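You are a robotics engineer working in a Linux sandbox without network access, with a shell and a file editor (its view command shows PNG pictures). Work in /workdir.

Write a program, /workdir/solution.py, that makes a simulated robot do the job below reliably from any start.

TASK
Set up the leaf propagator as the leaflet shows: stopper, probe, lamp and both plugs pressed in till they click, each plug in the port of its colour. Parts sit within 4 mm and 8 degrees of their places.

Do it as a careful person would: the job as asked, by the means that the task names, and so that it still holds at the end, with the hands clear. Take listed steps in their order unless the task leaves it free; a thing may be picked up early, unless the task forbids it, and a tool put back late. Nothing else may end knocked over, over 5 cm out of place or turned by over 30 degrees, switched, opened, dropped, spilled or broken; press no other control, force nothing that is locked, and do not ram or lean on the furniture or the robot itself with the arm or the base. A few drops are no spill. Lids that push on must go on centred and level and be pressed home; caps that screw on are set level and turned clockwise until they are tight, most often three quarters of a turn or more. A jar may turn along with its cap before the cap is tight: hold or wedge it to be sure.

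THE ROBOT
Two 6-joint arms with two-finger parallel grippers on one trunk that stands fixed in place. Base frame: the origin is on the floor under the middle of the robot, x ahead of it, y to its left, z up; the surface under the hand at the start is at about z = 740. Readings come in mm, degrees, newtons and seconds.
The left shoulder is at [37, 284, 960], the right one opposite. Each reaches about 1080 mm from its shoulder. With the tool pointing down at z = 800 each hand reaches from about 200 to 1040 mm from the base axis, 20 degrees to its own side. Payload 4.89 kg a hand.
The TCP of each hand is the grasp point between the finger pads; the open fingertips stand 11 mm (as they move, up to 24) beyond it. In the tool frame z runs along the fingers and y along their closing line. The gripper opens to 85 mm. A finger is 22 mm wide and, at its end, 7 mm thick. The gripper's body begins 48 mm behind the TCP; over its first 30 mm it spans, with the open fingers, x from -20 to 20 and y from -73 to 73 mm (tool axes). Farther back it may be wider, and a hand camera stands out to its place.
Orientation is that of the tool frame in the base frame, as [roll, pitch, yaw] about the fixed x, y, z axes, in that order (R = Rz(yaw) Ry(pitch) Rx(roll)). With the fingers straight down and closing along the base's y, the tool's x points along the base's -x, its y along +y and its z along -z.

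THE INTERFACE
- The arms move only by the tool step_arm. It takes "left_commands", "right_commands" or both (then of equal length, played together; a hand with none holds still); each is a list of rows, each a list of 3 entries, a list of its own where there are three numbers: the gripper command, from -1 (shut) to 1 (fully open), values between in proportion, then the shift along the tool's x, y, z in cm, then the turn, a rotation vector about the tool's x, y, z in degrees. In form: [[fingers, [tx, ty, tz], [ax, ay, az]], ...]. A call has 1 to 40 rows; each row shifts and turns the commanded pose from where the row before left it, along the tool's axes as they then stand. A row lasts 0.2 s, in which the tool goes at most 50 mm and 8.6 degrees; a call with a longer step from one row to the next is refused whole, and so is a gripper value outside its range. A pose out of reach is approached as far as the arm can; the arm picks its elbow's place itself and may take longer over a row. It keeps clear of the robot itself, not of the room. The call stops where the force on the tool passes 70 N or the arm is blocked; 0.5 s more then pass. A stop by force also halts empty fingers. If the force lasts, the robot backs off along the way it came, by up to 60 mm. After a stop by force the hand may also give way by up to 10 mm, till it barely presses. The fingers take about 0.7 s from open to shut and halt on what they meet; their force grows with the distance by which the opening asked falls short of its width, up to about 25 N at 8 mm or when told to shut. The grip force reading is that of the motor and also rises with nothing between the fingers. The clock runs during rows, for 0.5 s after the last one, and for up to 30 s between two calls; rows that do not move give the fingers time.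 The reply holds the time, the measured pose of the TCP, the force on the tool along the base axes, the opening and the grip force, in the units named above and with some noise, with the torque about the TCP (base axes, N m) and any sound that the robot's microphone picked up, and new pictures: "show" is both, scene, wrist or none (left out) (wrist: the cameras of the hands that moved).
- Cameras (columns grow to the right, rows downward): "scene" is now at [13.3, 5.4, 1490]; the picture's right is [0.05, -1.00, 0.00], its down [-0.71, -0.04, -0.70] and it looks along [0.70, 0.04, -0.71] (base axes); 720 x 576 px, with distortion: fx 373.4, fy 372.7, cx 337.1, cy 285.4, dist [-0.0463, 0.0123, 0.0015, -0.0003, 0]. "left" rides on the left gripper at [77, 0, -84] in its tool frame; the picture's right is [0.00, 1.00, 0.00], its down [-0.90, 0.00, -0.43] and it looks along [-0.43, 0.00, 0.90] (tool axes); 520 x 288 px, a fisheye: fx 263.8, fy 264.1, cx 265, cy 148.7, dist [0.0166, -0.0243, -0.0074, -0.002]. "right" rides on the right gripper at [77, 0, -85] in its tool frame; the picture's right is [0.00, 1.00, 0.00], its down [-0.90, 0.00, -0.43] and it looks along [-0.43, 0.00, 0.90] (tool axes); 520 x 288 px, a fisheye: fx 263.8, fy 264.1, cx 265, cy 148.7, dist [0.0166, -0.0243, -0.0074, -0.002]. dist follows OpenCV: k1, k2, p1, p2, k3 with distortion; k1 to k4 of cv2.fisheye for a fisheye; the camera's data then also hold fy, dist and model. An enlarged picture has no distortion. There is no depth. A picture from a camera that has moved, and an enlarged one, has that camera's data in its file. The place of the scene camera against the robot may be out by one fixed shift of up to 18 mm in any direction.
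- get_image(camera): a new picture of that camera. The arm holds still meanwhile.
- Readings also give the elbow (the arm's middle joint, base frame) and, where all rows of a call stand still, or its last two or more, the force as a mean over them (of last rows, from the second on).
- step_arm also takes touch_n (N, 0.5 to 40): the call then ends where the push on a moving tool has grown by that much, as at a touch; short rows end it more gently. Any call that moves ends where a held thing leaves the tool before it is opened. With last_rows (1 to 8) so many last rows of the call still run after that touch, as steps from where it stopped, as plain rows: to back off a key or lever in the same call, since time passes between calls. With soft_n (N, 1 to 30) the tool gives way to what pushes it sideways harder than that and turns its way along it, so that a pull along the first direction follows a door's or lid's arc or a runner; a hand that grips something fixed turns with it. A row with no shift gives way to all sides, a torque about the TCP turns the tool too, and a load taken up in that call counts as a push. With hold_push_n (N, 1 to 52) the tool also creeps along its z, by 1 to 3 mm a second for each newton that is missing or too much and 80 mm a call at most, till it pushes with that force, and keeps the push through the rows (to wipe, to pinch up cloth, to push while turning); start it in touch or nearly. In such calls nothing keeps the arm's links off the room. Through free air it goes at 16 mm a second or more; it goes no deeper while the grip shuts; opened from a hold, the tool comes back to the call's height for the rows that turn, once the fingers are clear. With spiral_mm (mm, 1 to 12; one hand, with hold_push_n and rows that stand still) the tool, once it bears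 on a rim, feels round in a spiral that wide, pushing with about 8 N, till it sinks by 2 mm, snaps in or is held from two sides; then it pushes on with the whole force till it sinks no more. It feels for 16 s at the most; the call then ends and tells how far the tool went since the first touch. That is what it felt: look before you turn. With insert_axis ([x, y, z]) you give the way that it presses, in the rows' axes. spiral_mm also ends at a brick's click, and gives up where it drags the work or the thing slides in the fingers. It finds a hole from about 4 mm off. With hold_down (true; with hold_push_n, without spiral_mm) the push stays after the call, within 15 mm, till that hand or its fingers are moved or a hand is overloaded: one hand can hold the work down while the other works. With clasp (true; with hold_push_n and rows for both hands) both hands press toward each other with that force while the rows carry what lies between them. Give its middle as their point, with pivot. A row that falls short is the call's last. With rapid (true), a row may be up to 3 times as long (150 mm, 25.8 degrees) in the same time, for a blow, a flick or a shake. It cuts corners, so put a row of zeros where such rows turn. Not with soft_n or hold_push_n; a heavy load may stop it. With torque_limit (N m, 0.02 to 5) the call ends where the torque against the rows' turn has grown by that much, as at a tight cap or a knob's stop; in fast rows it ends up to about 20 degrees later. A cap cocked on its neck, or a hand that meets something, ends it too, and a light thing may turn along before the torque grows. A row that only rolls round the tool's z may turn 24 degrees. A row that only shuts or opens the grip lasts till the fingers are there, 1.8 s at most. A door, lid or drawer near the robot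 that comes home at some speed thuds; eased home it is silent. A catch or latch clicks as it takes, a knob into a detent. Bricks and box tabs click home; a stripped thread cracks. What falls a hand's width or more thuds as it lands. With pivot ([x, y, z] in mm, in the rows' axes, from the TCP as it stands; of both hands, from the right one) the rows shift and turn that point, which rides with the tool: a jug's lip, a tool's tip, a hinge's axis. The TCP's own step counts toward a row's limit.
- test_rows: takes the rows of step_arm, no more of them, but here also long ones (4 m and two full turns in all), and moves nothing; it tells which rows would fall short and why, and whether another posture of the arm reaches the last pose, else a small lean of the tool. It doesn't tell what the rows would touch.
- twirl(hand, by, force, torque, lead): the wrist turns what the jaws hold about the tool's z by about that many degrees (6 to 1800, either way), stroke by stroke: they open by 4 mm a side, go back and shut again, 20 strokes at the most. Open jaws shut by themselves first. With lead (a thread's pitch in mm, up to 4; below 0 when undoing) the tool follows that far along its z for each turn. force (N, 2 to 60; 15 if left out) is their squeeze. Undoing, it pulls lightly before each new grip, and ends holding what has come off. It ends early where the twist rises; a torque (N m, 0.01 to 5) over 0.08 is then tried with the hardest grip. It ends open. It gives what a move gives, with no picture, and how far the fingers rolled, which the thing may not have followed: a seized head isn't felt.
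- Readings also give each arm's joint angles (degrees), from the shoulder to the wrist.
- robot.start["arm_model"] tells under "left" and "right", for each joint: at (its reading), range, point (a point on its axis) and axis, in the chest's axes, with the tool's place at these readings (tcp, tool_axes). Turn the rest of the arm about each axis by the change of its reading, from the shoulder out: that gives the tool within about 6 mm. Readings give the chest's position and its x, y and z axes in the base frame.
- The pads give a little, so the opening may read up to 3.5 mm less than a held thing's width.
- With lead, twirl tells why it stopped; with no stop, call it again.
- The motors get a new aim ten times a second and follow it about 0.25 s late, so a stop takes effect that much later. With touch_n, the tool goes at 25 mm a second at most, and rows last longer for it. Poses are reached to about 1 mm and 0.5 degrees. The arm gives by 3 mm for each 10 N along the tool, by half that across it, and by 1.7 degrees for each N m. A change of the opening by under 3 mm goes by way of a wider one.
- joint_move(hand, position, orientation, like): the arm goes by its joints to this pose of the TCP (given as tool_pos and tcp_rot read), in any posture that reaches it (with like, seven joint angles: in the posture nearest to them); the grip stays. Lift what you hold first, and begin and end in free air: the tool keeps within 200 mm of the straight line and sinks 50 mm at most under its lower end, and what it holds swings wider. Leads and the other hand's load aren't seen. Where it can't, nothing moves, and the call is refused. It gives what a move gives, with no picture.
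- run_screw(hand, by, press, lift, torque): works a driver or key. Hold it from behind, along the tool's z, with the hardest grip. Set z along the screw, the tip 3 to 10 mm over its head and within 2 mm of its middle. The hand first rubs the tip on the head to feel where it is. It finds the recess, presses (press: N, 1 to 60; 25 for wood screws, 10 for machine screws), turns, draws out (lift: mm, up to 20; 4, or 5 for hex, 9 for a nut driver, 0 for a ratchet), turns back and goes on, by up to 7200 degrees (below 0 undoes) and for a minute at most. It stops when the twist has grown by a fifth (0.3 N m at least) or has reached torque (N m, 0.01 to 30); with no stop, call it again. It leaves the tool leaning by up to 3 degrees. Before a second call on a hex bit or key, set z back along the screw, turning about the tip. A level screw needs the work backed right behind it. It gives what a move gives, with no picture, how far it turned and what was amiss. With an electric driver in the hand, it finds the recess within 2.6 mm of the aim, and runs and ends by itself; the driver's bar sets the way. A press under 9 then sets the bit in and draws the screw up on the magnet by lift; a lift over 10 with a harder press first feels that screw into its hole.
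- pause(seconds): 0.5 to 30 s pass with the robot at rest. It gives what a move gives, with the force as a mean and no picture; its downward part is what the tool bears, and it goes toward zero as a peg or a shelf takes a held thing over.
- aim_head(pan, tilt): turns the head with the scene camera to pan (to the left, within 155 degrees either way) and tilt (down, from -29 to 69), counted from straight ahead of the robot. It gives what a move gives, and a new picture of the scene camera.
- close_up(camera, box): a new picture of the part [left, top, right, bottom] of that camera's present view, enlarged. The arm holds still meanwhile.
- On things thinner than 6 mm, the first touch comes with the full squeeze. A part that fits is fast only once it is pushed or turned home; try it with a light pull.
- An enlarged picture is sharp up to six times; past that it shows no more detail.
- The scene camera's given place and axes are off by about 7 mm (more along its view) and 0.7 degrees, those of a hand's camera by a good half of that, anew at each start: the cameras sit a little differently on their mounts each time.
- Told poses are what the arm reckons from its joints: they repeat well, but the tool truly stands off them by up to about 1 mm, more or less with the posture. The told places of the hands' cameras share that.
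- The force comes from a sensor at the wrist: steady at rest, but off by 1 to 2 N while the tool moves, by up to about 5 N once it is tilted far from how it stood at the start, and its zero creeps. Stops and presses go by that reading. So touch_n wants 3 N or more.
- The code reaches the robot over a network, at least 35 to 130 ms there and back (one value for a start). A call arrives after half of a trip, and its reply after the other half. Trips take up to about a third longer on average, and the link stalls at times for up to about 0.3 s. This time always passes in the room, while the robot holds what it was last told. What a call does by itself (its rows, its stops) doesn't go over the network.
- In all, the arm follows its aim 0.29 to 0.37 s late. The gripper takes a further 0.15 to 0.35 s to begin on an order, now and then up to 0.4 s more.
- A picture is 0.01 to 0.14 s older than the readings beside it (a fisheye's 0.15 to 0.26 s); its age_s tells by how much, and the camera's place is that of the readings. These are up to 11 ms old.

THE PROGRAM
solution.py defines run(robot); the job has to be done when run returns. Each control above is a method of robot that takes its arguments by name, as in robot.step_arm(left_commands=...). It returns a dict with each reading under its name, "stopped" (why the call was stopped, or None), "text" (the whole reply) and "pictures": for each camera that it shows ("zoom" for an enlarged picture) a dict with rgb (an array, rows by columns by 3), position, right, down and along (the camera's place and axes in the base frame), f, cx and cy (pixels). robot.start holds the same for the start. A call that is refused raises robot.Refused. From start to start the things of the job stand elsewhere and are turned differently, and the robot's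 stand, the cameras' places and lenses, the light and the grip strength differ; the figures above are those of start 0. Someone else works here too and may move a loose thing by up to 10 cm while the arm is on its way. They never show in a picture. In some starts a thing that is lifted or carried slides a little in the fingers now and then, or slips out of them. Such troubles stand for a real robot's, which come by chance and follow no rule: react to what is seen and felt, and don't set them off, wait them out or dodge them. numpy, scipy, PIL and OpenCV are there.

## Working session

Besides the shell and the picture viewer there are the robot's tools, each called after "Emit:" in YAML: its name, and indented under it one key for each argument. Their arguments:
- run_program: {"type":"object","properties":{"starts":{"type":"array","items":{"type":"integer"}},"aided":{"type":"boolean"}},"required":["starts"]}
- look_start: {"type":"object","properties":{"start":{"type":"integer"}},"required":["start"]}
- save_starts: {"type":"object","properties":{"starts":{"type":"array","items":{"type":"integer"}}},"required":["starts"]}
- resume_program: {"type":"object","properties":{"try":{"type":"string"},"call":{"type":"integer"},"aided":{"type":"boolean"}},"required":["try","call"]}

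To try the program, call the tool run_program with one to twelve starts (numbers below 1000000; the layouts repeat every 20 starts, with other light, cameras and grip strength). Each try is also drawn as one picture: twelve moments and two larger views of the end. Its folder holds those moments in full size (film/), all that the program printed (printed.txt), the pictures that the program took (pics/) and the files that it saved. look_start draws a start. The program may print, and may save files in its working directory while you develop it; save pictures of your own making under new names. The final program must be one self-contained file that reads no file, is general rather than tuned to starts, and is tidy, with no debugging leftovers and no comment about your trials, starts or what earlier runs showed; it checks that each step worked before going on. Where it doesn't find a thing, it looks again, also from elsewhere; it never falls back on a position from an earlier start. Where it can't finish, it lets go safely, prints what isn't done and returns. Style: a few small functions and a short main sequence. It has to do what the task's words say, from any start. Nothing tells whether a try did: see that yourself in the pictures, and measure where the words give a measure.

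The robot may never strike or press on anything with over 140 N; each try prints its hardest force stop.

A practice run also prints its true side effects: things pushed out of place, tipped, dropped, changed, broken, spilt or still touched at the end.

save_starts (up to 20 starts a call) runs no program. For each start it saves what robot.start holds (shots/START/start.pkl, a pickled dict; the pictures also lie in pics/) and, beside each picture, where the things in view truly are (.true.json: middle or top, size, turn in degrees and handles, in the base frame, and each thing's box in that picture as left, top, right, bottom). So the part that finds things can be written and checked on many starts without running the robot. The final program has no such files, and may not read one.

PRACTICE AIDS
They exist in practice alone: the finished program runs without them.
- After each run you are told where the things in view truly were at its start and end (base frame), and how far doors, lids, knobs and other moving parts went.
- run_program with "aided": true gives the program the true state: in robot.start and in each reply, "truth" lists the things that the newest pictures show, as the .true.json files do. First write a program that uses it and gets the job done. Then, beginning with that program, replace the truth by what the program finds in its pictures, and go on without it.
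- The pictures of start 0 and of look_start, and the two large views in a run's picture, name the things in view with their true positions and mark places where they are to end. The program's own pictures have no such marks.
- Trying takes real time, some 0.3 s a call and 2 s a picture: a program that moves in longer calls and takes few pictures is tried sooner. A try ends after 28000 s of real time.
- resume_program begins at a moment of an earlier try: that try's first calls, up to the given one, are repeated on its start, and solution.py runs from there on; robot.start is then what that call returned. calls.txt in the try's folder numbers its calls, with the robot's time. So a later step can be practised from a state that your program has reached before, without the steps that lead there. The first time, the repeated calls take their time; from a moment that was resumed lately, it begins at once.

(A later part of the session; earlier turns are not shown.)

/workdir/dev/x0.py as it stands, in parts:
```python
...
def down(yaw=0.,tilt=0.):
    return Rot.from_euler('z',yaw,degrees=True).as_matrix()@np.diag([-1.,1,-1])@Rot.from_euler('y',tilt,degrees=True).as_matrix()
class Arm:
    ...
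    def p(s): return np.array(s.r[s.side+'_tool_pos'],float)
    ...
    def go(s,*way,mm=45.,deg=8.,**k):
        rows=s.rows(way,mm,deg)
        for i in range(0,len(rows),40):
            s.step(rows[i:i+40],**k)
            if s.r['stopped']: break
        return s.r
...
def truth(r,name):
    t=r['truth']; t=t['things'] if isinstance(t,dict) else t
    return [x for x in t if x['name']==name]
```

Emit:
run_program:
  starts: [8]
  aided: true

```text
start 8: the program ran to its end; ended at 47 s after 33 calls; force stops 0; side effects: none; picture: runs/005_start8/film.png
truly, at the start (base frame, mm): cell grid middle [862.0, 72.0, 750.0], turned 110.0 degrees; leaf cutting cell middle [467.0, 338.0, 765.0], turned 25.0 degrees; leaf cutting cell middle [520.0, 113.0, 765.0], turned 78.0 degrees; leaf cutting cell middle [491.0, 199.0, 765.0], turned 116.0 degrees; leaf cutting cell middle [745.0, 141.0, 765.0], turned -104.0 degrees; clear dome middle [735.0, 338.0, 780.0], turned 0.0 degrees; vent stopper middle [755.0, -524.0, 774.0], turned -82.0 degrees; blue probe middle [654.0, -267.0, 748.0], turned 132.0 degrees; grow lamp middle [652.0, -306.0, 835.0], turned -82.0 degrees; yellow plug middle [700.0, -370.0, 779.0], turned -82.0 degrees; blue plug middle [716.0, -489.0, 779.0], turned -82.0 degrees; probe lead middle [602.0, -375.0, 755.0]; lamp lead middle [607.0, -355.0, 755.0]; propagator base middle [649.0, -65.0, 755.0], turned -90.0 degrees; parts block middle [717.0, -411.0, 756.0], turned -82.0 degrees
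truly, at the end (base frame, mm): cell grid middle [862.0, 72.0, 750.0], turned 110.0 degrees; leaf cutting cell middle [467.0, 338.0, 765.0], turned 25.0 degrees; leaf cutting cell middle [520.0, 113.0, 765.0], turned 78.0 degrees; leaf cutting cell middle [491.0, 199.0, 765.0], turned 116.0 degrees; leaf cutting cell middle [745.0, 141.0, 765.0], turned -104.0 degrees; clear dome middle [735.0, 338.0, 780.0], turned 0.0 degrees; vent stopper middle [755.0, -524.0, 774.0], turned -82.0 degrees; blue probe middle [654.0, -267.0, 748.0], turned 132.0 degrees; grow lamp middle [652.0, -306.0, 835.0], turned -82.0 degrees; yellow plug middle [700.0, -370.0, 779.0], turned -82.0 degrees; blue plug middle [716.0, -489.0, 779.0], turned -82.0 degrees; parts block middle [717.0, -411.0, 756.0], turned -82.0 degrees; lamp lead middle [607.0, -355.0, 755.0]; probe lead middle [602.0, -375.0, 755.0]; propagator leaflet middle [923.0, -407.0, 873.0], turned -87.0 degrees
49748  0.66      ]
    1.66 times; it has an f, cx and cy of its own (520, 520, 3) 437.1 1.4338421821594238
grid0 left t 14.6 [822.5  34.2 888.5] [178.7, -18.7, -149.2] F [-0.9 -0.5  0.4] w 85.3 gf 0.0 stop None []
   err [-70.95799717 -49.2497746   17.43257599]
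    1.83 times; it has an f, cx and cy of its own (520, 520, 3) 484.0 1.792891263961792
grid1 left t 16.5 [827.2  59.  869.4] [-179.9, 9.8, -159.7] F [ 0.6 -0.1  0.7] w 85.3 gf 0.0 stop None []
   err [ 0.19708175 -0.26210396 -0.46184903]
    1.83 times; it has an f, cx and cy of its own (520, 520, 3) 484.0 1.1932549476623535
dome0 left t 19.0 [768.6 337.2 913.1] [-179.9, -25.3, 179.9] F [-0.8 -0.6  0.7] w 85.3 gf 0.0 stop None []
   err [ 0.12309864 -0.8         2.03257599]
    1.57 times; it has an f, cx and cy of its own (520, 520, 3) 413.4 1.2712006568908691
dome1 left t 21.5 [664.5 338.4 916. ] [179.8, 20.0, 179.9] F [0.5 0.  0.3] w 85.3 gf 0.0 stop None []
   err [-0.48713991  0.4         0.24492312]
    1.76 times; it has an f, cx and cy of its own (520, 520, 3) 465.0 1.7563896179199219
dome2 left t 24.9 [735.1 408.1 915.6] [-179.9, 19.8, 89.7] F [-1.   0.6  0.3] w 85.3 gf 0.1 stop None []
   err [ 0.1         0.08713991 -0.15507688]
    1.76 times; it has an f, cx and cy of its own (520, 520, 3) 465.0 1.2831149101257324
cell0 left t 29.2 [497.5 350.8 841. ] [-180.0, -25.5, -154.9] F [-0.6 -0.7  1. ] w 85.3 gf 0.0 stop None []
   err [ 0.18861858 -1.33442928 -0.05970984]
    3.54 times; it has an f, cx and cy of its own (520, 520, 3) 933.3 1.6694374084472656
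cell1 left t 31.6 [416.1 314.4 849.6] [-179.7, 30.0, -154.5] F [1.3 0.1 0.3] w 85.3 gf 0.0 stop None []
   err [-0.06136378  0.1064454   0.44194599]
    4.21 times; it has an f, cx and cy of its own (520, 520, 3) 1111.1 1.1939961910247803
block0 right t 40.5 [ 720.3 -500.4  877.7] [179.9, 0.0, 180.0] F [ 0.2 -0.4 -0.2] w 85.3 gf 0.1 stop None []
   err [-0.7 -0.4  1.1]
    2.86 times; it has an f, cx and cy of its own (520, 520, 3) 755.3 1.1564579010009766
block1 right t 43.9 [ 690.5 -480.4 1029. ] [-179.7, 9.8, -89.7] F [-0.1 -0.9 -0.4] w 85.3 gf 0.0 stop None []
   err [ 0.5         0.67299671 -0.46924434]
    1.65 times; it has an f, cx and cy of its own (520, 520, 3) 435.3 1.7341854572296143
block2 right t 47.2 [ 677.5 -382.3 1082.7] [180.0, -15.1, -172.5] F [-0.7 -0.8  0. ] w 85.3 gf 0.1 stop None []
   err [ 0.12882322 -0.52513464 -0.30151991]
    1.53 times; it has an f, cx and cy of its own (520, 520, 3) 402.9 1.2223165035247803
```

```bash
cd /workdir; head -40 runs/005_start8/printed.txt | cut -c1-400; cat > dev/sheet.py <<'E'
import cv2,numpy as np,sys
def sheet(ims,out,cols=3,size=None,labels=None):
    ims=[cv2.imread(i) if isinstance(i,str) else i for i in ims]
    if size: ims=[cv2.resize(i,(size,int(size*i.shape[0]/i.shape[1])),interpolation=cv2.INTER_AREA) for i in ims]
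    h=max(i.shape[0] for i in ims); w=max(i.shape[1] for i in ims)
    ims=[cv2.copyMakeBorder(i,0,h-i.shape[0],0,w-i.shape[1],0) for i in ims]
    if labels:
        for i,l in zip(ims,labels): cv2.putText(i,str(l),(4,16),0,0.55,(0,255,255),2)
    while len(ims)%cols: ims.append(np.zeros_like(ims[0]))
    cv2.imwrite(out,np.vstack([np.hstack(ims[k:k+cols]) for k in range(0,len(ims),cols)]))
if __name__=='__main__':
    sheet(sys.argv[4:],sys.argv[1],int(sys.argv[2]),int(sys.argv[3]) or None,[a.split('/')[-1][:-4] for a in sys.argv[4:]])
E
cd runs/005_start8; python3 ../../dev/sheet.py /tmp/a.png 3 0 base0.png base1.png grid0.png grid1.png dome0.png dome1.png dome2.png cell0.png cell1.png;  python3 ../../dev/sheet.py /tmp/b.png 3 0 fing30.png fing0.png full0.png block0.png block1.png block2.png
```

```text
base0 left t 3.8 [682.3 -64.8 940.9] [-179.9, -25.4, 179.8] F [0.6 0.7 0.3] w 85.3 gf 0.1 stop None []
   err [-0.21529224  0.2        -0.17668101]
    1.66 times; it has an f, cx and cy of its own (520, 520, 3) 437.1 1.6970710754394531
time_s: 3.8
left_tool_pos: [682.3, -64.8, 940.9]
left_tcp_rot: [-179.9, -25.4, 179.8]
left_contact_force: [0.6, 0.7, 0.3]
left_ft_torque: [-0.12, 0.1, 0.08]
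left_grip_width: 85.3
left_gripper_force: 0.1
left_joint angles: [24.9, 64.3, 0.0, 17.8, 58.7, 79.6, 22.6]
left_elbow: [403.9, 252.0, 1145.1]
right_tool_pos: [559.8, -480.8, 1079.4]
right_tcp_rot: [179.9, 0.0, 180.0]
right_contact_force: [0.3, -0.3, -0.5]
right_ft_torque: [0.02, 0.04, 0.0]
right_grip_width: 85.3
right_gripper_force: 0.1
right_joint angles: [-22.4, -0.2, 0.0, 99.5, 99.3, 89.9, -22.4]
right_elbow: [61.1, -412.9, 1384.8]
left joints allow a turn about the tool's z of: [190.0, -150.0]
chest position: [0.3, 0.1, 960.1]
chest axes: [[1.0, -0.0001, -0.0003], [0.0001, 1.0, 0.0], [0.0003, 0.0, 1.0]]
head pan, tilt: [-2.4, 48.0]
base1 left t 7.2 [649.1 -22.2 939.3] [-179.9, -0.1, 90.1] F [ 0.1 -0.8 -0.2] w 85.3 gf 0.1 stop None []
   err [ 0.1  -0.6   0.46]
    1.66 times; it has an f, cx and cy of its own (520, 520, 3) 437.1 1.9784026145935059
base2 left t 12.1 [ 627.8 -102.6  939.5] [179.8, 0.0, -119.8] F [0.3 0.1 0.3] w 85.3 gf 0.0 stop None []
   err [ 0.5        -0.01449748  0.66      ]
    1.66 times; it has an f, cx and cy of its own (520, 520, 3) 437.1 1.4338421821594238
grid0 left t 14.6 [822.5  34.2 888.5] [178.7, -18.7, -149.2] F [-0.9 -0.5  0.4] w 85.3 gf 0.0 stop None []
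   err [-70.95799717 -49.2497746   17.43257599]
    1.83 times; it has an f, cx and cy of its own (520, 520, 3) 484.0 1.792891263961792
grid1 left t 16.5 [827.2  59.  869.4] [-179.9, 9.8, -159.7] F [ 0.6 -0.1  0.7] w 85.3 gf 0.0 stop None []
   err [ 0.19708175 -0.26210396 -0.46184903]
    1.83 times; it has an f, cx and cy of its own (520, 520, 3) 484.0 1.1932549476623535
dome0 left t 19.0 [768.6 337.2 913.1] [-179.9, -25.3, 179.9] F [-0.8 -0.6  0.7] w 85.3 gf 0.0 stop None []
   err [ 0.12309864 -0.8         2.03257599]
    1.57 times; it has an f, cx and cy of its own (520, 520, 3) 413.4 1.2712006568908691
dome1 left t 21.5 [664.5 338.4 916. ] [179.8, 20.0, 179.9] F [0.5 0.  0.3] w 85.3 gf 0.0 stop None []
```

View /tmp/a.png

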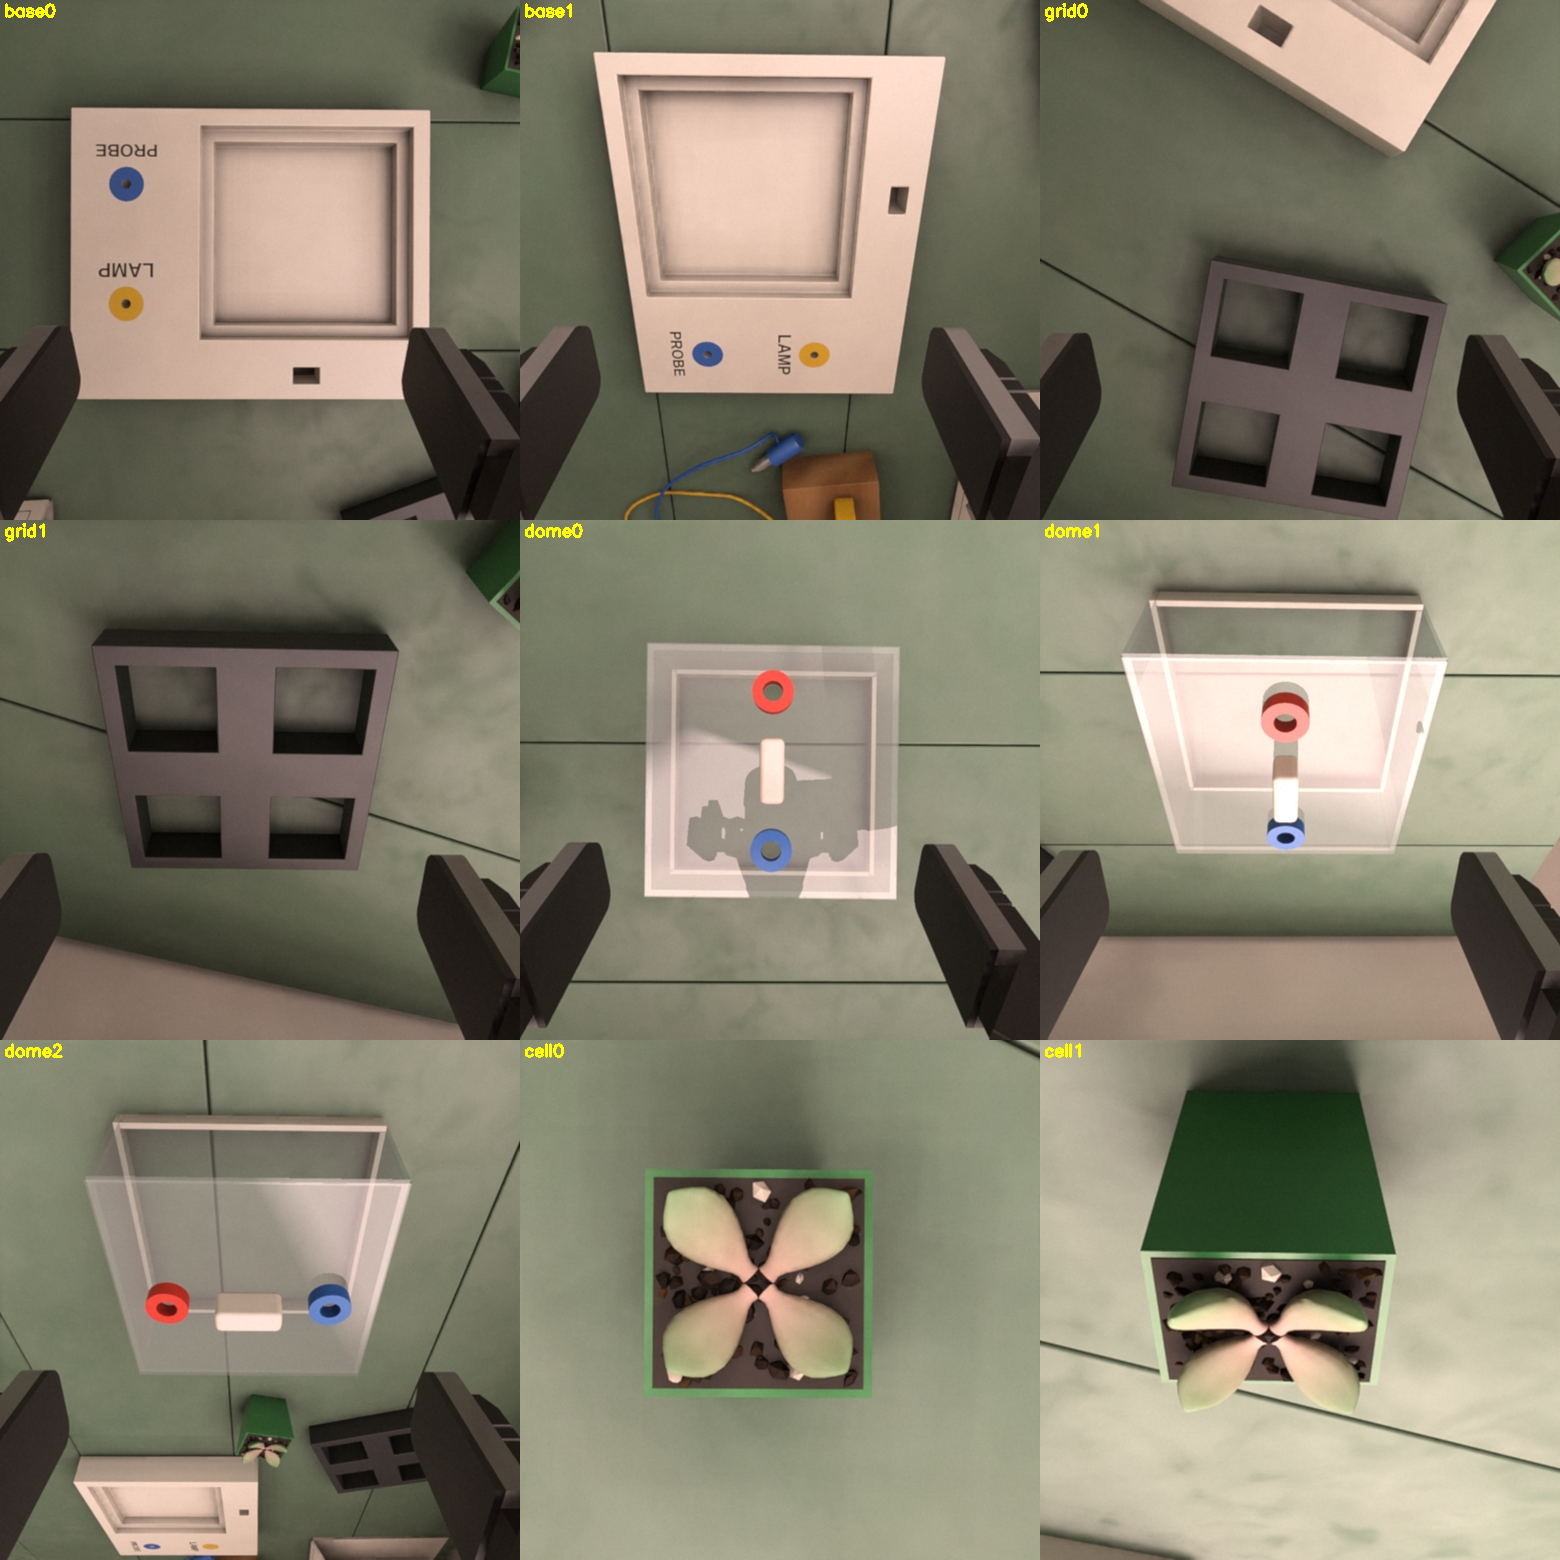

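View /tmp/b.png

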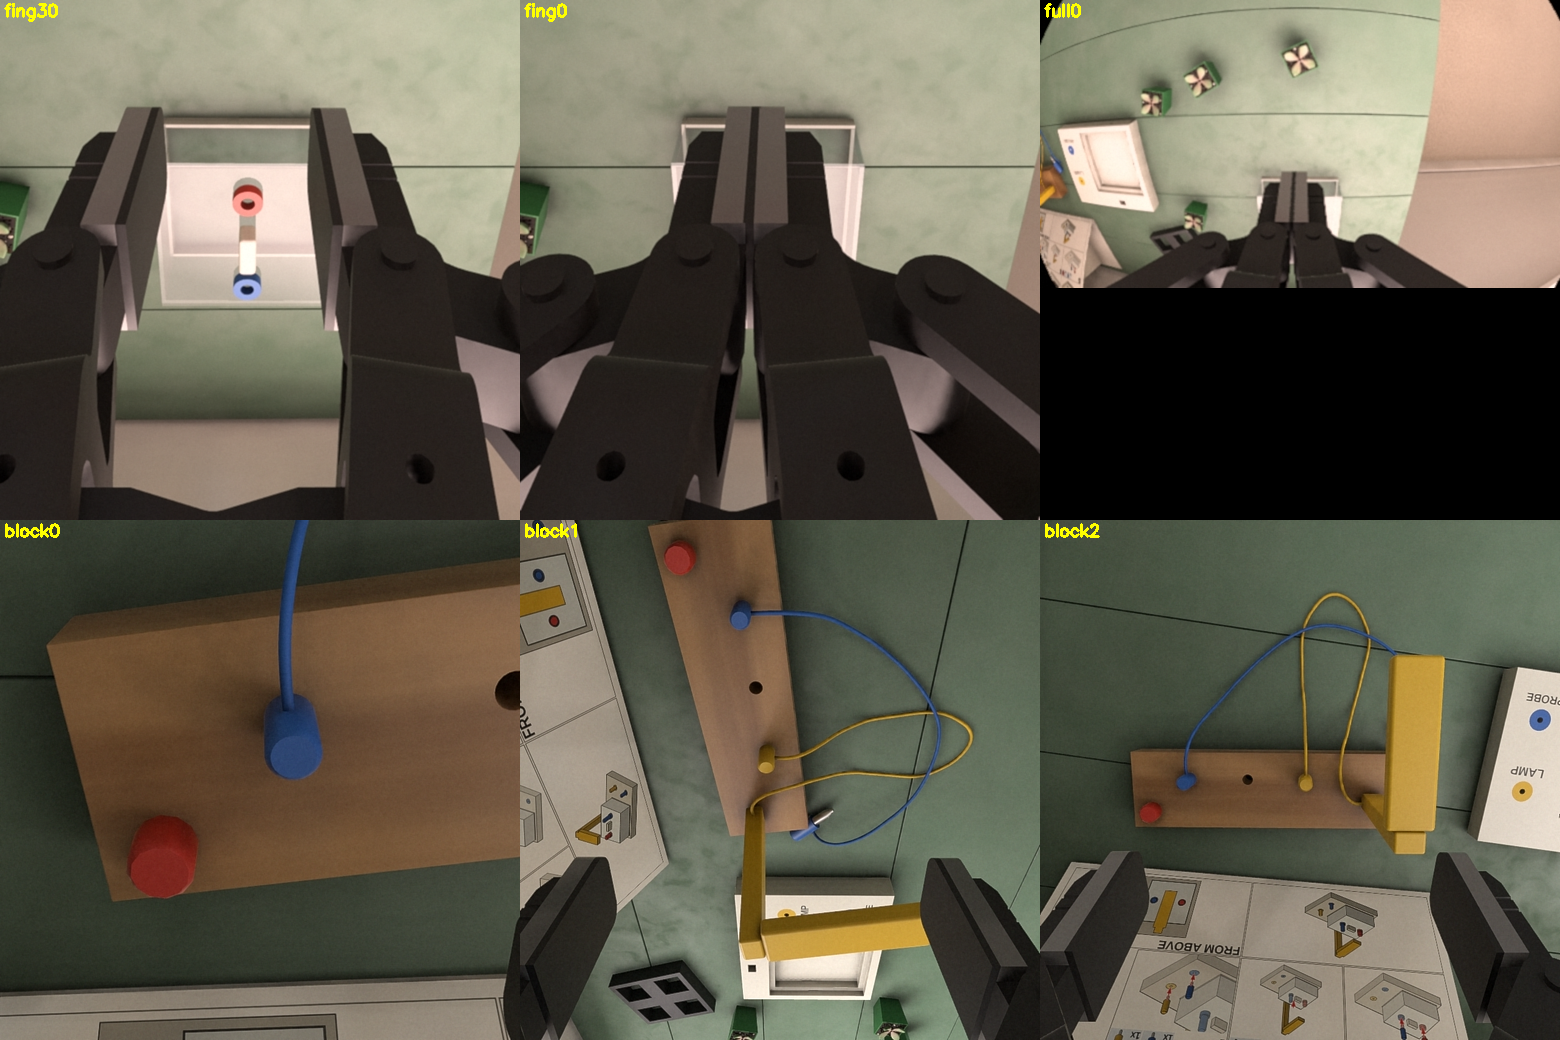

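```bash
cd /workdir/dev; cat > m1.py <<'E'
import pickle,numpy as np,cv2
from scipy.optimize import least_squares
from scipy.spatial.transform import Rotation as Rot
np.set_printoptions(precision=2,suppress=True,linewidth=200)
log=pickle.load(open('../runs/005_start8/log.pkl','rb'))
for k in ['base0','fing30','fing0','block0','cell0']:
    z=log[k]; print(k,z['f'],z['cx'],z['cy'],z['R'].T@(z['position']-z['p']),z['R'].T@z['along'],z['R'].T@z['right'],z.get('w'),z['age_s'])
def proj(z,P,d=np.zeros(6)):
    C=np.array([z['right'],z['down'],z['along']]).T
    q=(np.atleast_2d(P)-z['position']-C@d[:3])@(C@Rot.from_rotvec(np.radians(d[3:])).as_matrix())
    return np.c_[q[:,0]/q[:,2]*z['f']+z['cx'],q[:,1]/q[:,2]*z['f']+z['cy']]
def back(z,uv,h,d=np.zeros(6)):
    C=np.array([z['right'],z['down'],z['along']]).T
    o=z['position']+C@d[:3]; r=C@Rot.from_rotvec(np.radians(d[3:])).as_matrix()@np.array([(uv[0]-z['cx'])/z['f'],(uv[1]-z['cy'])/z['f'],1])
    return o+r*(h-o[2])/r[2]
def blob(z,col):
    im=z['rgb'].astype(float); r,g,b=im[...,0],im[...,1],im[...,2]
    m={'b':(b>r*1.3)&(b>g*1.2),'y':(r>b*2.2)&(g>b*1.7)&(r>120),'r':(r>g*1.4)&(r>150)}[col].astype(np.uint8)
    c=max(cv2.findContours(m,cv2.RETR_EXTERNAL,cv2.CHAIN_APPROX_NONE)[0],key=cv2.contourArea)
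    return cv2.fitEllipse(c)
obs=[(k,c,blob(log[k],c)) for k in ['base0','base1','base2'] for c in 'by']
def res(x):
    P={'b':x[6:9],'y':x[9:12]}
    return np.r_[np.concatenate([proj(log[k],P[c],x[:6])[0]-e[0] for k,c,e in obs]),x[:3]/10,x[3:6],(x[[8,11]]-770)]
s=least_squares(res,np.r_[np.zeros(6),600,-140,770,680,-140,770]); print(s.x,s.fun); d=s.x[:6]
print([e[1] for k,c,e in obs])
B=np.array([649,-65,0])
for n,uv,h in [('c',(71.5,107),770),('c',(430,110),770),('c',(429.5,400),770),('rec',(201,126),770),('rec',(414,127.5),770),('rec',(200,338.5),770),('sock',(293,367),770),('sock',(320,384),770),('in',(214,142),762),('in',(398,143),762),('in',(214,324),762)]:
    print(n,back(log['base0'],uv,h,d)-B)
for uv in [(53,125),(358,131),(318,349),(91,346),(75,146),(177,147),(178,231),(88,231),(234,148),(336,149),(95,276),(181,276),(181,338)]:
    print('grid',(back(log['grid1'],uv,760,d)-[862,72,0])@Rot.from_euler('z',20,degrees=True).as_matrix())
def tri(obs):
    return least_squares(lambda P:np.concatenate([proj(log[k],P,d)[0]-uv for k,uv in obs]),[700,300,800]).x
D=np.array([735,338,0])
print('red',tri([('dome0',(253,171)),('dome1',(245,202)),('dome2',(167,262))])-D)
print('blue',tri([('dome0',(251,330)),('dome1',(245.5,317)),('dome2',(329,267))])-D)
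print('topc',tri([('dome0',(127,124)),('dome1',(83,137)),('dome2',(86,140))])-D)
print('handle',back(log['dome0'],(241,218),818,d)-D,back(log['dome0'],(264,284),818,d)-D,'ring',back(log['dome0'],(232,171),813,d)-D,back(log['dome0'],(243,171),813,d)-D)
C=np.array([467,338,0]);Rc=Rot.from_euler('z',25,degrees=True).as_matrix()
for a,b in [((125,129),(102,209)),((353,131),(356,214)),((124,355),(122,342))]:
    print('cell',(tri([('cell0',a),('cell1',b)])-C)@Rc)
print([(back(log['cell1'],uv,740,d)-C)@Rc for uv in [(147,51),(319,53)]])
E
python3 m1.py
```

```text
base0 437.1 259.8 261.3 [ 75.55  -0.56 -85.9 ] [-0.43  0.    0.9 ] [0. 1. 0.] None 0.249
fing30 588.3 259.8 55.1 [ 75.7   -0.49 -85.1 ] [-0.43  0.    0.9 ] [-0.  1. -0.] 30.5 0.25
fing0 588.3 259.8 55.1 [ 75.6   -0.49 -85.1 ] [-0.43  0.    0.9 ] [-0.  1. -0.] 0.0 0.248
block0 755.3 259.8 261.9 [ 78.2    0.05 -84.7 ] [-0.43  0.    0.9 ] [-0.  1. -0.] None 0.204
cell0 933.3 259.8 262.4 [ 75.8   -0.76 -85.5 ] [-0.43 -0.    0.9 ] [-0.  1.  0.] None 0.237
[ -1.91  -0.01 273.06   2.99  16.5   -9.76 650.36 -67.68 773.57 651.82 -67.2  771.53] [-11.17  -9.    10.64  13.13   6.9   -6.24  -7.24   4.4    0.43   9.86   3.87 -10.46  -0.19  -0.    27.31   2.99  16.5   -9.76   3.57   1.53]
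[(32.16639709472656, 32.402626037597656), (32.753196716308594, 32.93898391723633), (37.98796844482422, 163.9585723876953), (23.179189682006836, 28.91347312927246), (37.65296173095703, 40.04624557495117), (32.92958450317383, 37.5126838684082)]
c [ -0.34  -3.79 770.  ]
c [ -2.22   3.08 770.  ]
c [  3.86   4.02 770.  ]
rec [ -0.6   -1.63 770.  ]
rec [ -1.74   2.75 770.  ]
rec [  3.19  -1.   770.  ]
sock [  3.5    0.86 770.  ]
sock [  3.77   1.47 770.  ]
in [ -3.03  -0.28 762.  ]
in [ -4.95   7.34 762.  ]
in [  3.58   0.85 762.  ]
grid [ 16.02   3.91 760.  ]
grid [ 22.39 -21.9  760.  ]
grid [ -3.96 -28.27 760.  ]
grid [ -8.11  -2.12 760.  ]
grid [ 14.64   2.01 760.  ]
grid [ 16.75  -6.37 760.  ]
grid [  8.42  -8.28 760.  ]
grid [  6.51  -0.04 760.  ]
grid [ 17.94 -11.3  760.  ]
grid [ 20.27 -20.55 760.  ]
grid [  1.43  -1.33 760.  ]
grid [  3.22  -9.74 760.  ]
grid [ -5.18 -11.61 760.  ]
red [  2.4   -5.85 802.46]
blue [ -8.36  -9.94 798.62]
topc [  6.79   1.9  813.24]
handle [ 14.62 -17.91 818.  ] [  4.14 -23.86 818.  ] ring [ 20.8 -14.1 813. ] [ 21.22 -15.85 813.  ]
cell [ 18.19 -11.28 766.83]
cell [ 20.12 -26.96 768.2 ]
cell [ -3.11 -17.25 773.24]
[array([ 52.72,  -4.42, 740.  ]), array([ 53.31,  -6.32, 740.  ])]
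```

```bash
cd /workdir/dev; python3 - <<'E'
s=open('m1.py').read()
a=s.index('def blob'); b=s.index('def res')
s=s[:a]+'''def blob(z,uv):
    im=z['rgb'].astype(float); u,v=uv
    inn=im[v,u+10]; out=im[v,u+22]
    t=(im-out)@(inn-out)/((inn-out)@(inn-out))
    m=(t>0.5); m[:v-22]=0;m[v+23:]=0;m[:,:u-22]=0;m[:,u+23:]=0
    c=max(cv2.findContours(m.astype(np.uint8),cv2.RETR_EXTERNAL,cv2.CHAIN_APPROX_NONE)[0],key=cv2.contourArea)
    return cv2.fitEllipse(c)
obs=[(k,c,blob(log[k],uv)) for k,c,uv in [('base0','b',(126,184)),('base0','y',(126,304)),('base1','b',(187,354)),('base1','y',(294,354))]]
im=log['base2']['rgb'].astype(float)
def cen(m):
    n,l,st,c=cv2.connectedComponentsWithStats(m.astype(np.uint8)); k=[i for i in range(1,n) if 500<st[i,4]<1500 and abs(st[i,2]-st[i,3])<10]; print(st[k]); return tuple(c[k[0]].round().astype(int))
obs+=[('base2','b',blob(log['base2'],cen(im[...,2]>1.3*im[...,0]))),('base2','y',blob(log['base2'],cen((im[...,0]>2.2*im[...,2])&(im[...,0]>150))))]
'''+s[b:]
open('m1.py','w').write(s)
E
python3 m1.py | tail -n +6
```

```text
[[ 229   82   39   41 1178]]
[[117 152  36  36 959]]
[   5.38    3.67    0.24   -0.07    0.18    0.1   605.12 -144.96  770.01  682.03 -145.69  769.9 ] [-0.15 -0.08 -0.28  0.01  0.07 -0.12  0.14  0.    0.02  0.06  0.23  0.13  0.54  0.37  0.02 -0.07  0.18  0.1   0.01 -0.1 ]
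[(33.40665817260742, 33.67160415649414), (33.627010345458984, 33.69157409667969), (23.796615600585938, 29.912586212158203), (23.52777099609375, 29.948806762695312), (39.014686584472656, 41.56850051879883), (34.306785583496094, 39.1829948425293)]
c [ -93.01 -114.61  770.  ]
c [-90.5  115.35 770.  ]
c [ 95.83 114.62 770.  ]
rec [-80.62 -31.66 770.  ]
rec [-79.3  105.05 770.  ]
rec [ 55.74 -32.78 770.  ]
sock [ 74.27  26.89 770.  ]
sock [ 85.27  44.22 770.  ]
in [-72.51 -24.17 762.  ]
in [-71.52  97.3  762.  ]
in [ 47.62 -24.59 762.  ]
grid [-57.5  -75.19 760.  ]
grid [-55.59  42.71 760.  ]
grid [ 63.83  36.03 760.  ]
grid [ 61.95 -84.12 760.  ]
grid [-49.03 -68.55 760.  ]
grid [-48.77 -28.25 760.  ]
grid [ -9.65 -31.5  760.  ]
grid [ -9.5  -71.35 760.  ]
grid [-48.44  -5.67 760.  ]
grid [-48.18  34.86 760.  ]
grid [ 15.51 -73.07 760.  ]
grid [ 15.37 -32.42 760.  ]
grid [ 55.96 -36.06 760.  ]
red [-39.32   1.33 808.62]
blue [ 41.94   0.08 810.25]
topc [-69.9  -61.41 737.24]
handle [-15.04  -3.85 818.  ] [ 17.59   7.44 818.  ] ring [-39.32  -8.55 813.  ] [-39.31  -2.99 813.  ]
cell [-19.08 -20.59 779.91]
cell [-18.66  20.58 780.3 ]
cell [ 22.16 -21.   780.41]
[array([-14.67, -15.76, 740.  ]), array([-14.45,  15.94, 740.  ])]
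```

```bash
cd /workdir/dev; cat > m2.py <<'E'
import pickle,numpy as np,cv2
from scipy.optimize import least_squares
from scipy.ndimage import map_coordinates,gaussian_filter1d
from scipy.spatial.transform import Rotation as Rot
np.set_printoptions(precision=2,suppress=True,linewidth=200)
log=pickle.load(open('../runs/005_start8/log.pkl','rb'))
def proj(z,P,d):
    C=np.array([z['right'],z['down'],z['along']]).T
    q=(np.atleast_2d(P)-z['position']-C@d[:3])@(C@Rot.from_rotvec(np.radians(d[3:])).as_matrix())
    return np.c_[q[:,0]/q[:,2]*z['f']+z['cx'],q[:,1]/q[:,2]*z['f']+z['cy']]
def rect(x,y,w,h,z,n=12):
    c=np.array([[x-w/2,y-h/2,z],[x+w/2,y-h/2,z],[x+w/2,y+h/2,z],[x-w/2,y+h/2,z]]);t=np.linspace(.1,.9,n)[:,None]
    return np.vstack([c[i]*(1-t)+c[(i+1)%4]*t for i in range(4)]),np.vstack([np.tile((c[(i+1)%4]-c[i])/np.linalg.norm(c[(i+1)%4]-c[i]),(n,1)) for i in range(4)])
def circ(x,y,r,z,n=24):
    a=np.arange(n)*2*np.pi/n
    return np.c_[x+r*np.cos(a),y+r*np.sin(a),z+0*a],np.c_[-np.sin(a),np.cos(a),0*a]
def place(ps,x,y,z,yaw):
    R=Rot.from_euler('z',yaw,degrees=True).as_matrix()
    return np.vstack([p[0] for p in ps])@R.T+[x,y,z],np.vstack([p[1] for p in ps])@R.T
def find(z,P,T,d,L):
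    uv=proj(z,P,d); t=proj(z,P+T*.1,d)-uv; t/=np.linalg.norm(t,axis=1)[:,None]; n=t[:,::-1]*[1,-1]
    s=np.arange(-L-1,L+1.01,.25); g=uv[:,None]+s[None,:,None]*n[:,None]
    im=z['rgb'].astype(float)
    pr=np.stack([map_coordinates(im[...,c],[g[...,1],g[...,0]],order=3,mode='nearest') for c in range(3)],-1)
    gr=np.linalg.norm(gaussian_filter1d(pr,2,axis=1,order=1),axis=2)*4
    k=np.argmax(gr[:,4:-4]*np.exp(-(s[4:-4]/L)**2/2),1)+4; i=np.arange(len(k))
    ok=(gr[i,k]>6)&(gr[i,k]>=gr[i,k-1])&(gr[i,k]>=gr[i,k+1])&(uv>2).all(1)&(uv<517).all(1)
    return n*ok[:,None],uv+n*s[k][:,None]
def solve(items,x0,prior,Ls=(8,5,3,2,2)):
    names=list(x0); x=np.array([x0[k] for k in names],float); xi=x.copy()
    D=lambda x:dict(zip(names,x)); dd=lambda q:np.array([q['d%d'%i] for i in range(6)])
    w=np.array([1/prior.get(k,20) for k in names])
    for L in Ls:
        q=D(x); m=[find(log[k],*f(q),dd(q),L) for k,f in items]
        def res(x):
            q=D(x); return np.concatenate([((proj(log[k],f(q)[0],dd(q))-uv)*n).sum(1) for (k,f),(n,uv) in zip(items,m)]+[(x-xi)*w])
        s=least_squares(res,x,loss='cauchy',f_scale=L/5); x=s.x
    print({k:round(float(v),2) for k,v in D(x).items()}, 'med',np.median(abs(s.fun)))
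    q=D(x); ims=[]
    for k,f in items:
        im=log[k]['rgb'][:,:,::-1].copy()
        for u,v in proj(log[k],f(q)[0],dd(q)): cv2.circle(im,(int(u*16),int(v*16)),12,(255,0,255),-1,cv2.LINE_AA,4)
        ims.append(im)
    return q,ims
base=lambda q:place([rect(0,0,226,183,0),rect(q['rx'],q['ry'],q['rw'],q['rw'],0),rect(q['rx'],q['sy'],q['sw'],q['sh'],0,4),circ(q['px'],q['by'],q['pr'],0),circ(q['px'],q['yy'],q['pr'],0),circ(q['px'],q['yy'],q['ph'],0,10)],q['x'],q['y'],q['z'],q['yaw'])
d0=dict(d0=5,d1=3.5,d2=3,d3=0,d4=.1,d5=.1)
q,ims=solve([(k,base) for k in ['base0','base1','base2']],dict(d0,x=649,y=-65,z=770,yaw=-90,rx=-36,ry=-13,rw=134,sy=78,sw=17,sh=11,px=79,by=-44,yy=32,pr=10.5,ph=3),dict(z=.2))
d={k:q[k] for k in d0}; fix={k:1e-3 for k in d0}
grid=lambda q:place([rect(0,0,q['w'],q['w'],0)]+[rect(a*q['p'],b*q['p'],q['h'],q['h'],0,6) for a in(-1,1) for b in (-1,1)],q['x'],q['y'],q['z'],q['yaw'])
dome=lambda q:place([circ(-q['v'],0,q['r'],q['h']),circ(q['v'],0,q['r'],q['h']),circ(-q['v'],0,q['r1'],q['h']),circ(q['v'],0,q['r2'],q['h']),rect(0,0,q['w'],q['w'],q['t']),rect(0,0,q['hl'],q['hw'],q['hz'],5)],q['x'],q['y'],740,q['yaw'])
cell=lambda q:place([rect(0,0,q['w'],q['w'],0),rect(0,0,q['i'],q['i'],0)],q['x'],q['y'],q['z'],q['yaw'])
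for k,f,x0 in [(['grid0','grid1'],grid,dict(x=862,y=72,z=760,yaw=20,w=116,p=30,h=39)),(['dome0','dome1','dome2'],dome,dict(x=735,y=338,yaw=0,v=40,r=10,h=73,r1=5,r2=4.5,w=130,t=66,hl=32,hw=12,hz=80)),(['cell0','cell1'],cell,dict(x=467,y=338,z=780,yaw=25,w=40,i=37))]:
    q,i2=solve([(a,f) for a in k],dict(d,**x0),fix,(10,8,5,3,2)); ims+=i2
from sheet import sheet
sheet([ims[i] for i in (0,1,4,6,7,9)],'/tmp/a.png',3)
E
python3 m2.py
```

```text
{'d0': 3.93, 'd1': 5.33, 'd2': 5.72, 'd3': 0.24, 'd4': 0.47, 'd5': 0.25, 'x': 650.53, 'y': -65.36, 'z': 770.35, 'yaw': -90.6, 'rx': -35.15, 'ry': -13.41, 'rw': 134.76, 'sy': 76.53, 'sw': 16.8, 'sh': 10.53, 'px': 78.07, 'by': -43.55, 'yy': 31.67, 'pr': 10.85, 'ph': 2.75} med 0.03473224256990601
{'d0': 3.93, 'd1': 5.33, 'd2': 5.72, 'd3': 0.24, 'd4': 0.47, 'd5': 0.25, 'x': 861.1, 'y': 69.59, 'z': 768.14, 'yaw': 19.16, 'w': 111.73, 'p': 29.89, 'h': 37.39} med 0.15992533172695703
{'d0': 3.93, 'd1': 5.33, 'd2': 5.72, 'd3': 0.24, 'd4': 0.47, 'd5': 0.25, 'x': 736.46, 'y': 337.48, 'yaw': -1.04, 'v': 39.85, 'r': 10.54, 'h': 71.26, 'r1': 4.81, 'r2': 4.91, 'w': 132.31, 't': 60.65, 'hl': 31.29, 'hw': 11.26, 'hz': 79.96} med 0.02059334218212229
{'d0': 3.93, 'd1': 5.33, 'd2': 5.72, 'd3': 0.24, 'd4': 0.47, 'd5': 0.25, 'x': 468.27, 'y': 337.84, 'z': 780.41, 'yaw': 24.54, 'w': 37.2, 'i': 37.2} med 0.04777890565293341
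```

View /tmp/a.png

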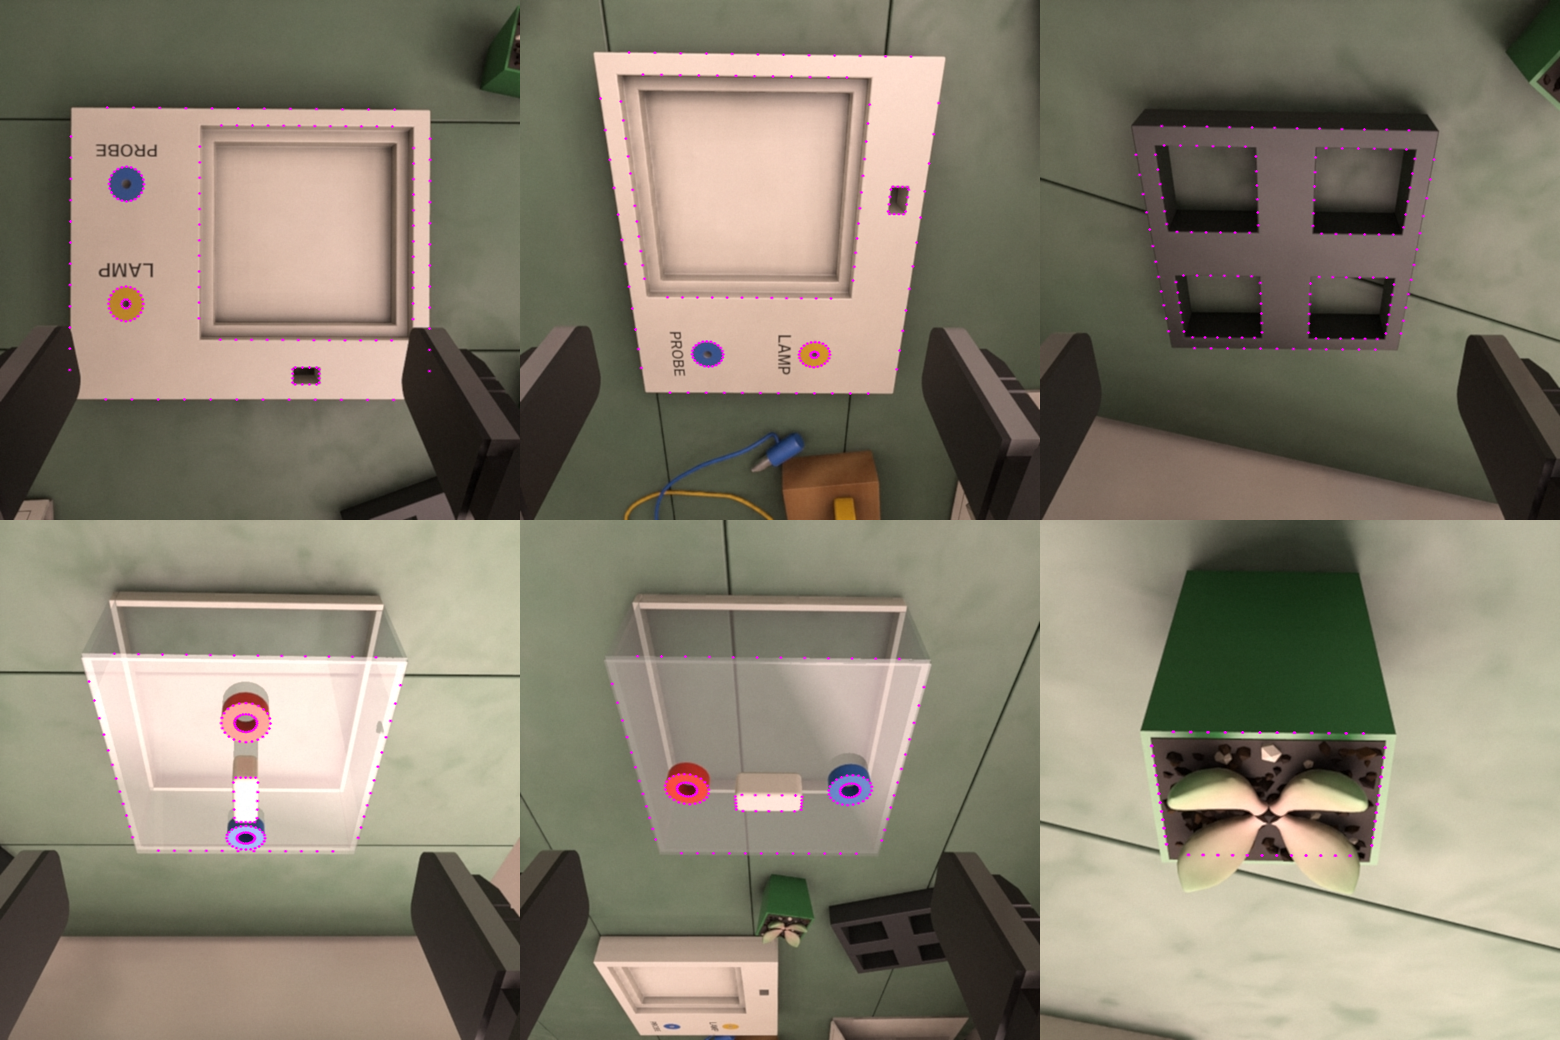

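```bash
cd /workdir/dev; cat > e2.py <<'E'
def run(robot):
    L,Rr=Arm(robot,'left'),Arm(robot,'right')
    log={'start':robot.start}
    T={}
    def keep(name,r,cam='zoom',a=None):
        log[name]=dict(r['pictures'][cam],reply={k:v for k,v in r.items() if k not in('pictures','text')})
    L.go(([580,300,1190],down())); Rr.r=L.r; Rr.go(([580,-330,1190],down()))
    r=robot.aim_head(pan=0,tilt=48); keep('scene',r,'scene'); s=r['pictures']['scene']
    def px(P):
        q=np.array(P)-s['position']; return np.array([q@s['right'],q@s['down']])/(q@s['along'])*s['f']+[s['cx'],s['cy']]
    for name,pts in [('left',[[300,520,740],[1050,560,820],[300,60,740]]),('mid',[[450,250,740],[1060,0,780],[450,-250,740]]),('right',[[450,-50,740],[1000,-100,800],[480,-640,740]])]:
        u=np.array([px(p) for p in pts]); keep(name,robot.close_up(camera='scene',box=[float(max(0,u[:,0].min())),float(u[:,1].min()),float(u[:,0].max()),float(u[:,1].max())]))
    B=np.array([t for n in log if n!='start' for t in truth(log[n]['reply'],'propagator base')][0]['centre'])+[0,0,15]
    def look(a,name,tgt,yaw,dist,tilt=0):
        R=down(yaw,tilt); tgt=np.array(tgt,float)
        cam=tgt-R@np.array([-0.43,0,0.903])*dist
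        p=cam-R@np.array([77,0,-84.])
        a.go((p+[0,0,max(0,a.p[2]-p[2])*0.7],R),(p,R)); p0=a.p
        a.r=robot.pause(seconds=0.5); p1=a.p
        a.r=robot.close_up(camera=a.side,box=[125,8,405,288]); keep(name,a.r)
        log[name]['settle']=(p0-p,p1-p,a.p-p)
    for a,sg in((L,1),(Rr,-1)):
        a.r=L.r
        for k,(yaw,dist,tilt) in enumerate([(0,290,0),(-70*sg,300,0),(60*sg,330,-15)]):
            look(a,a.side+str(k),B,yaw,dist,tilt)
        a.go((a.p+[0,0,100],None),([580,300*sg,1190],down()))
        L.r=a.r
    pickle.dump(log,open('log.pkl','wb'))
E
cat x0.py e2.py > ../solution.py
```

```text
(no output)
```

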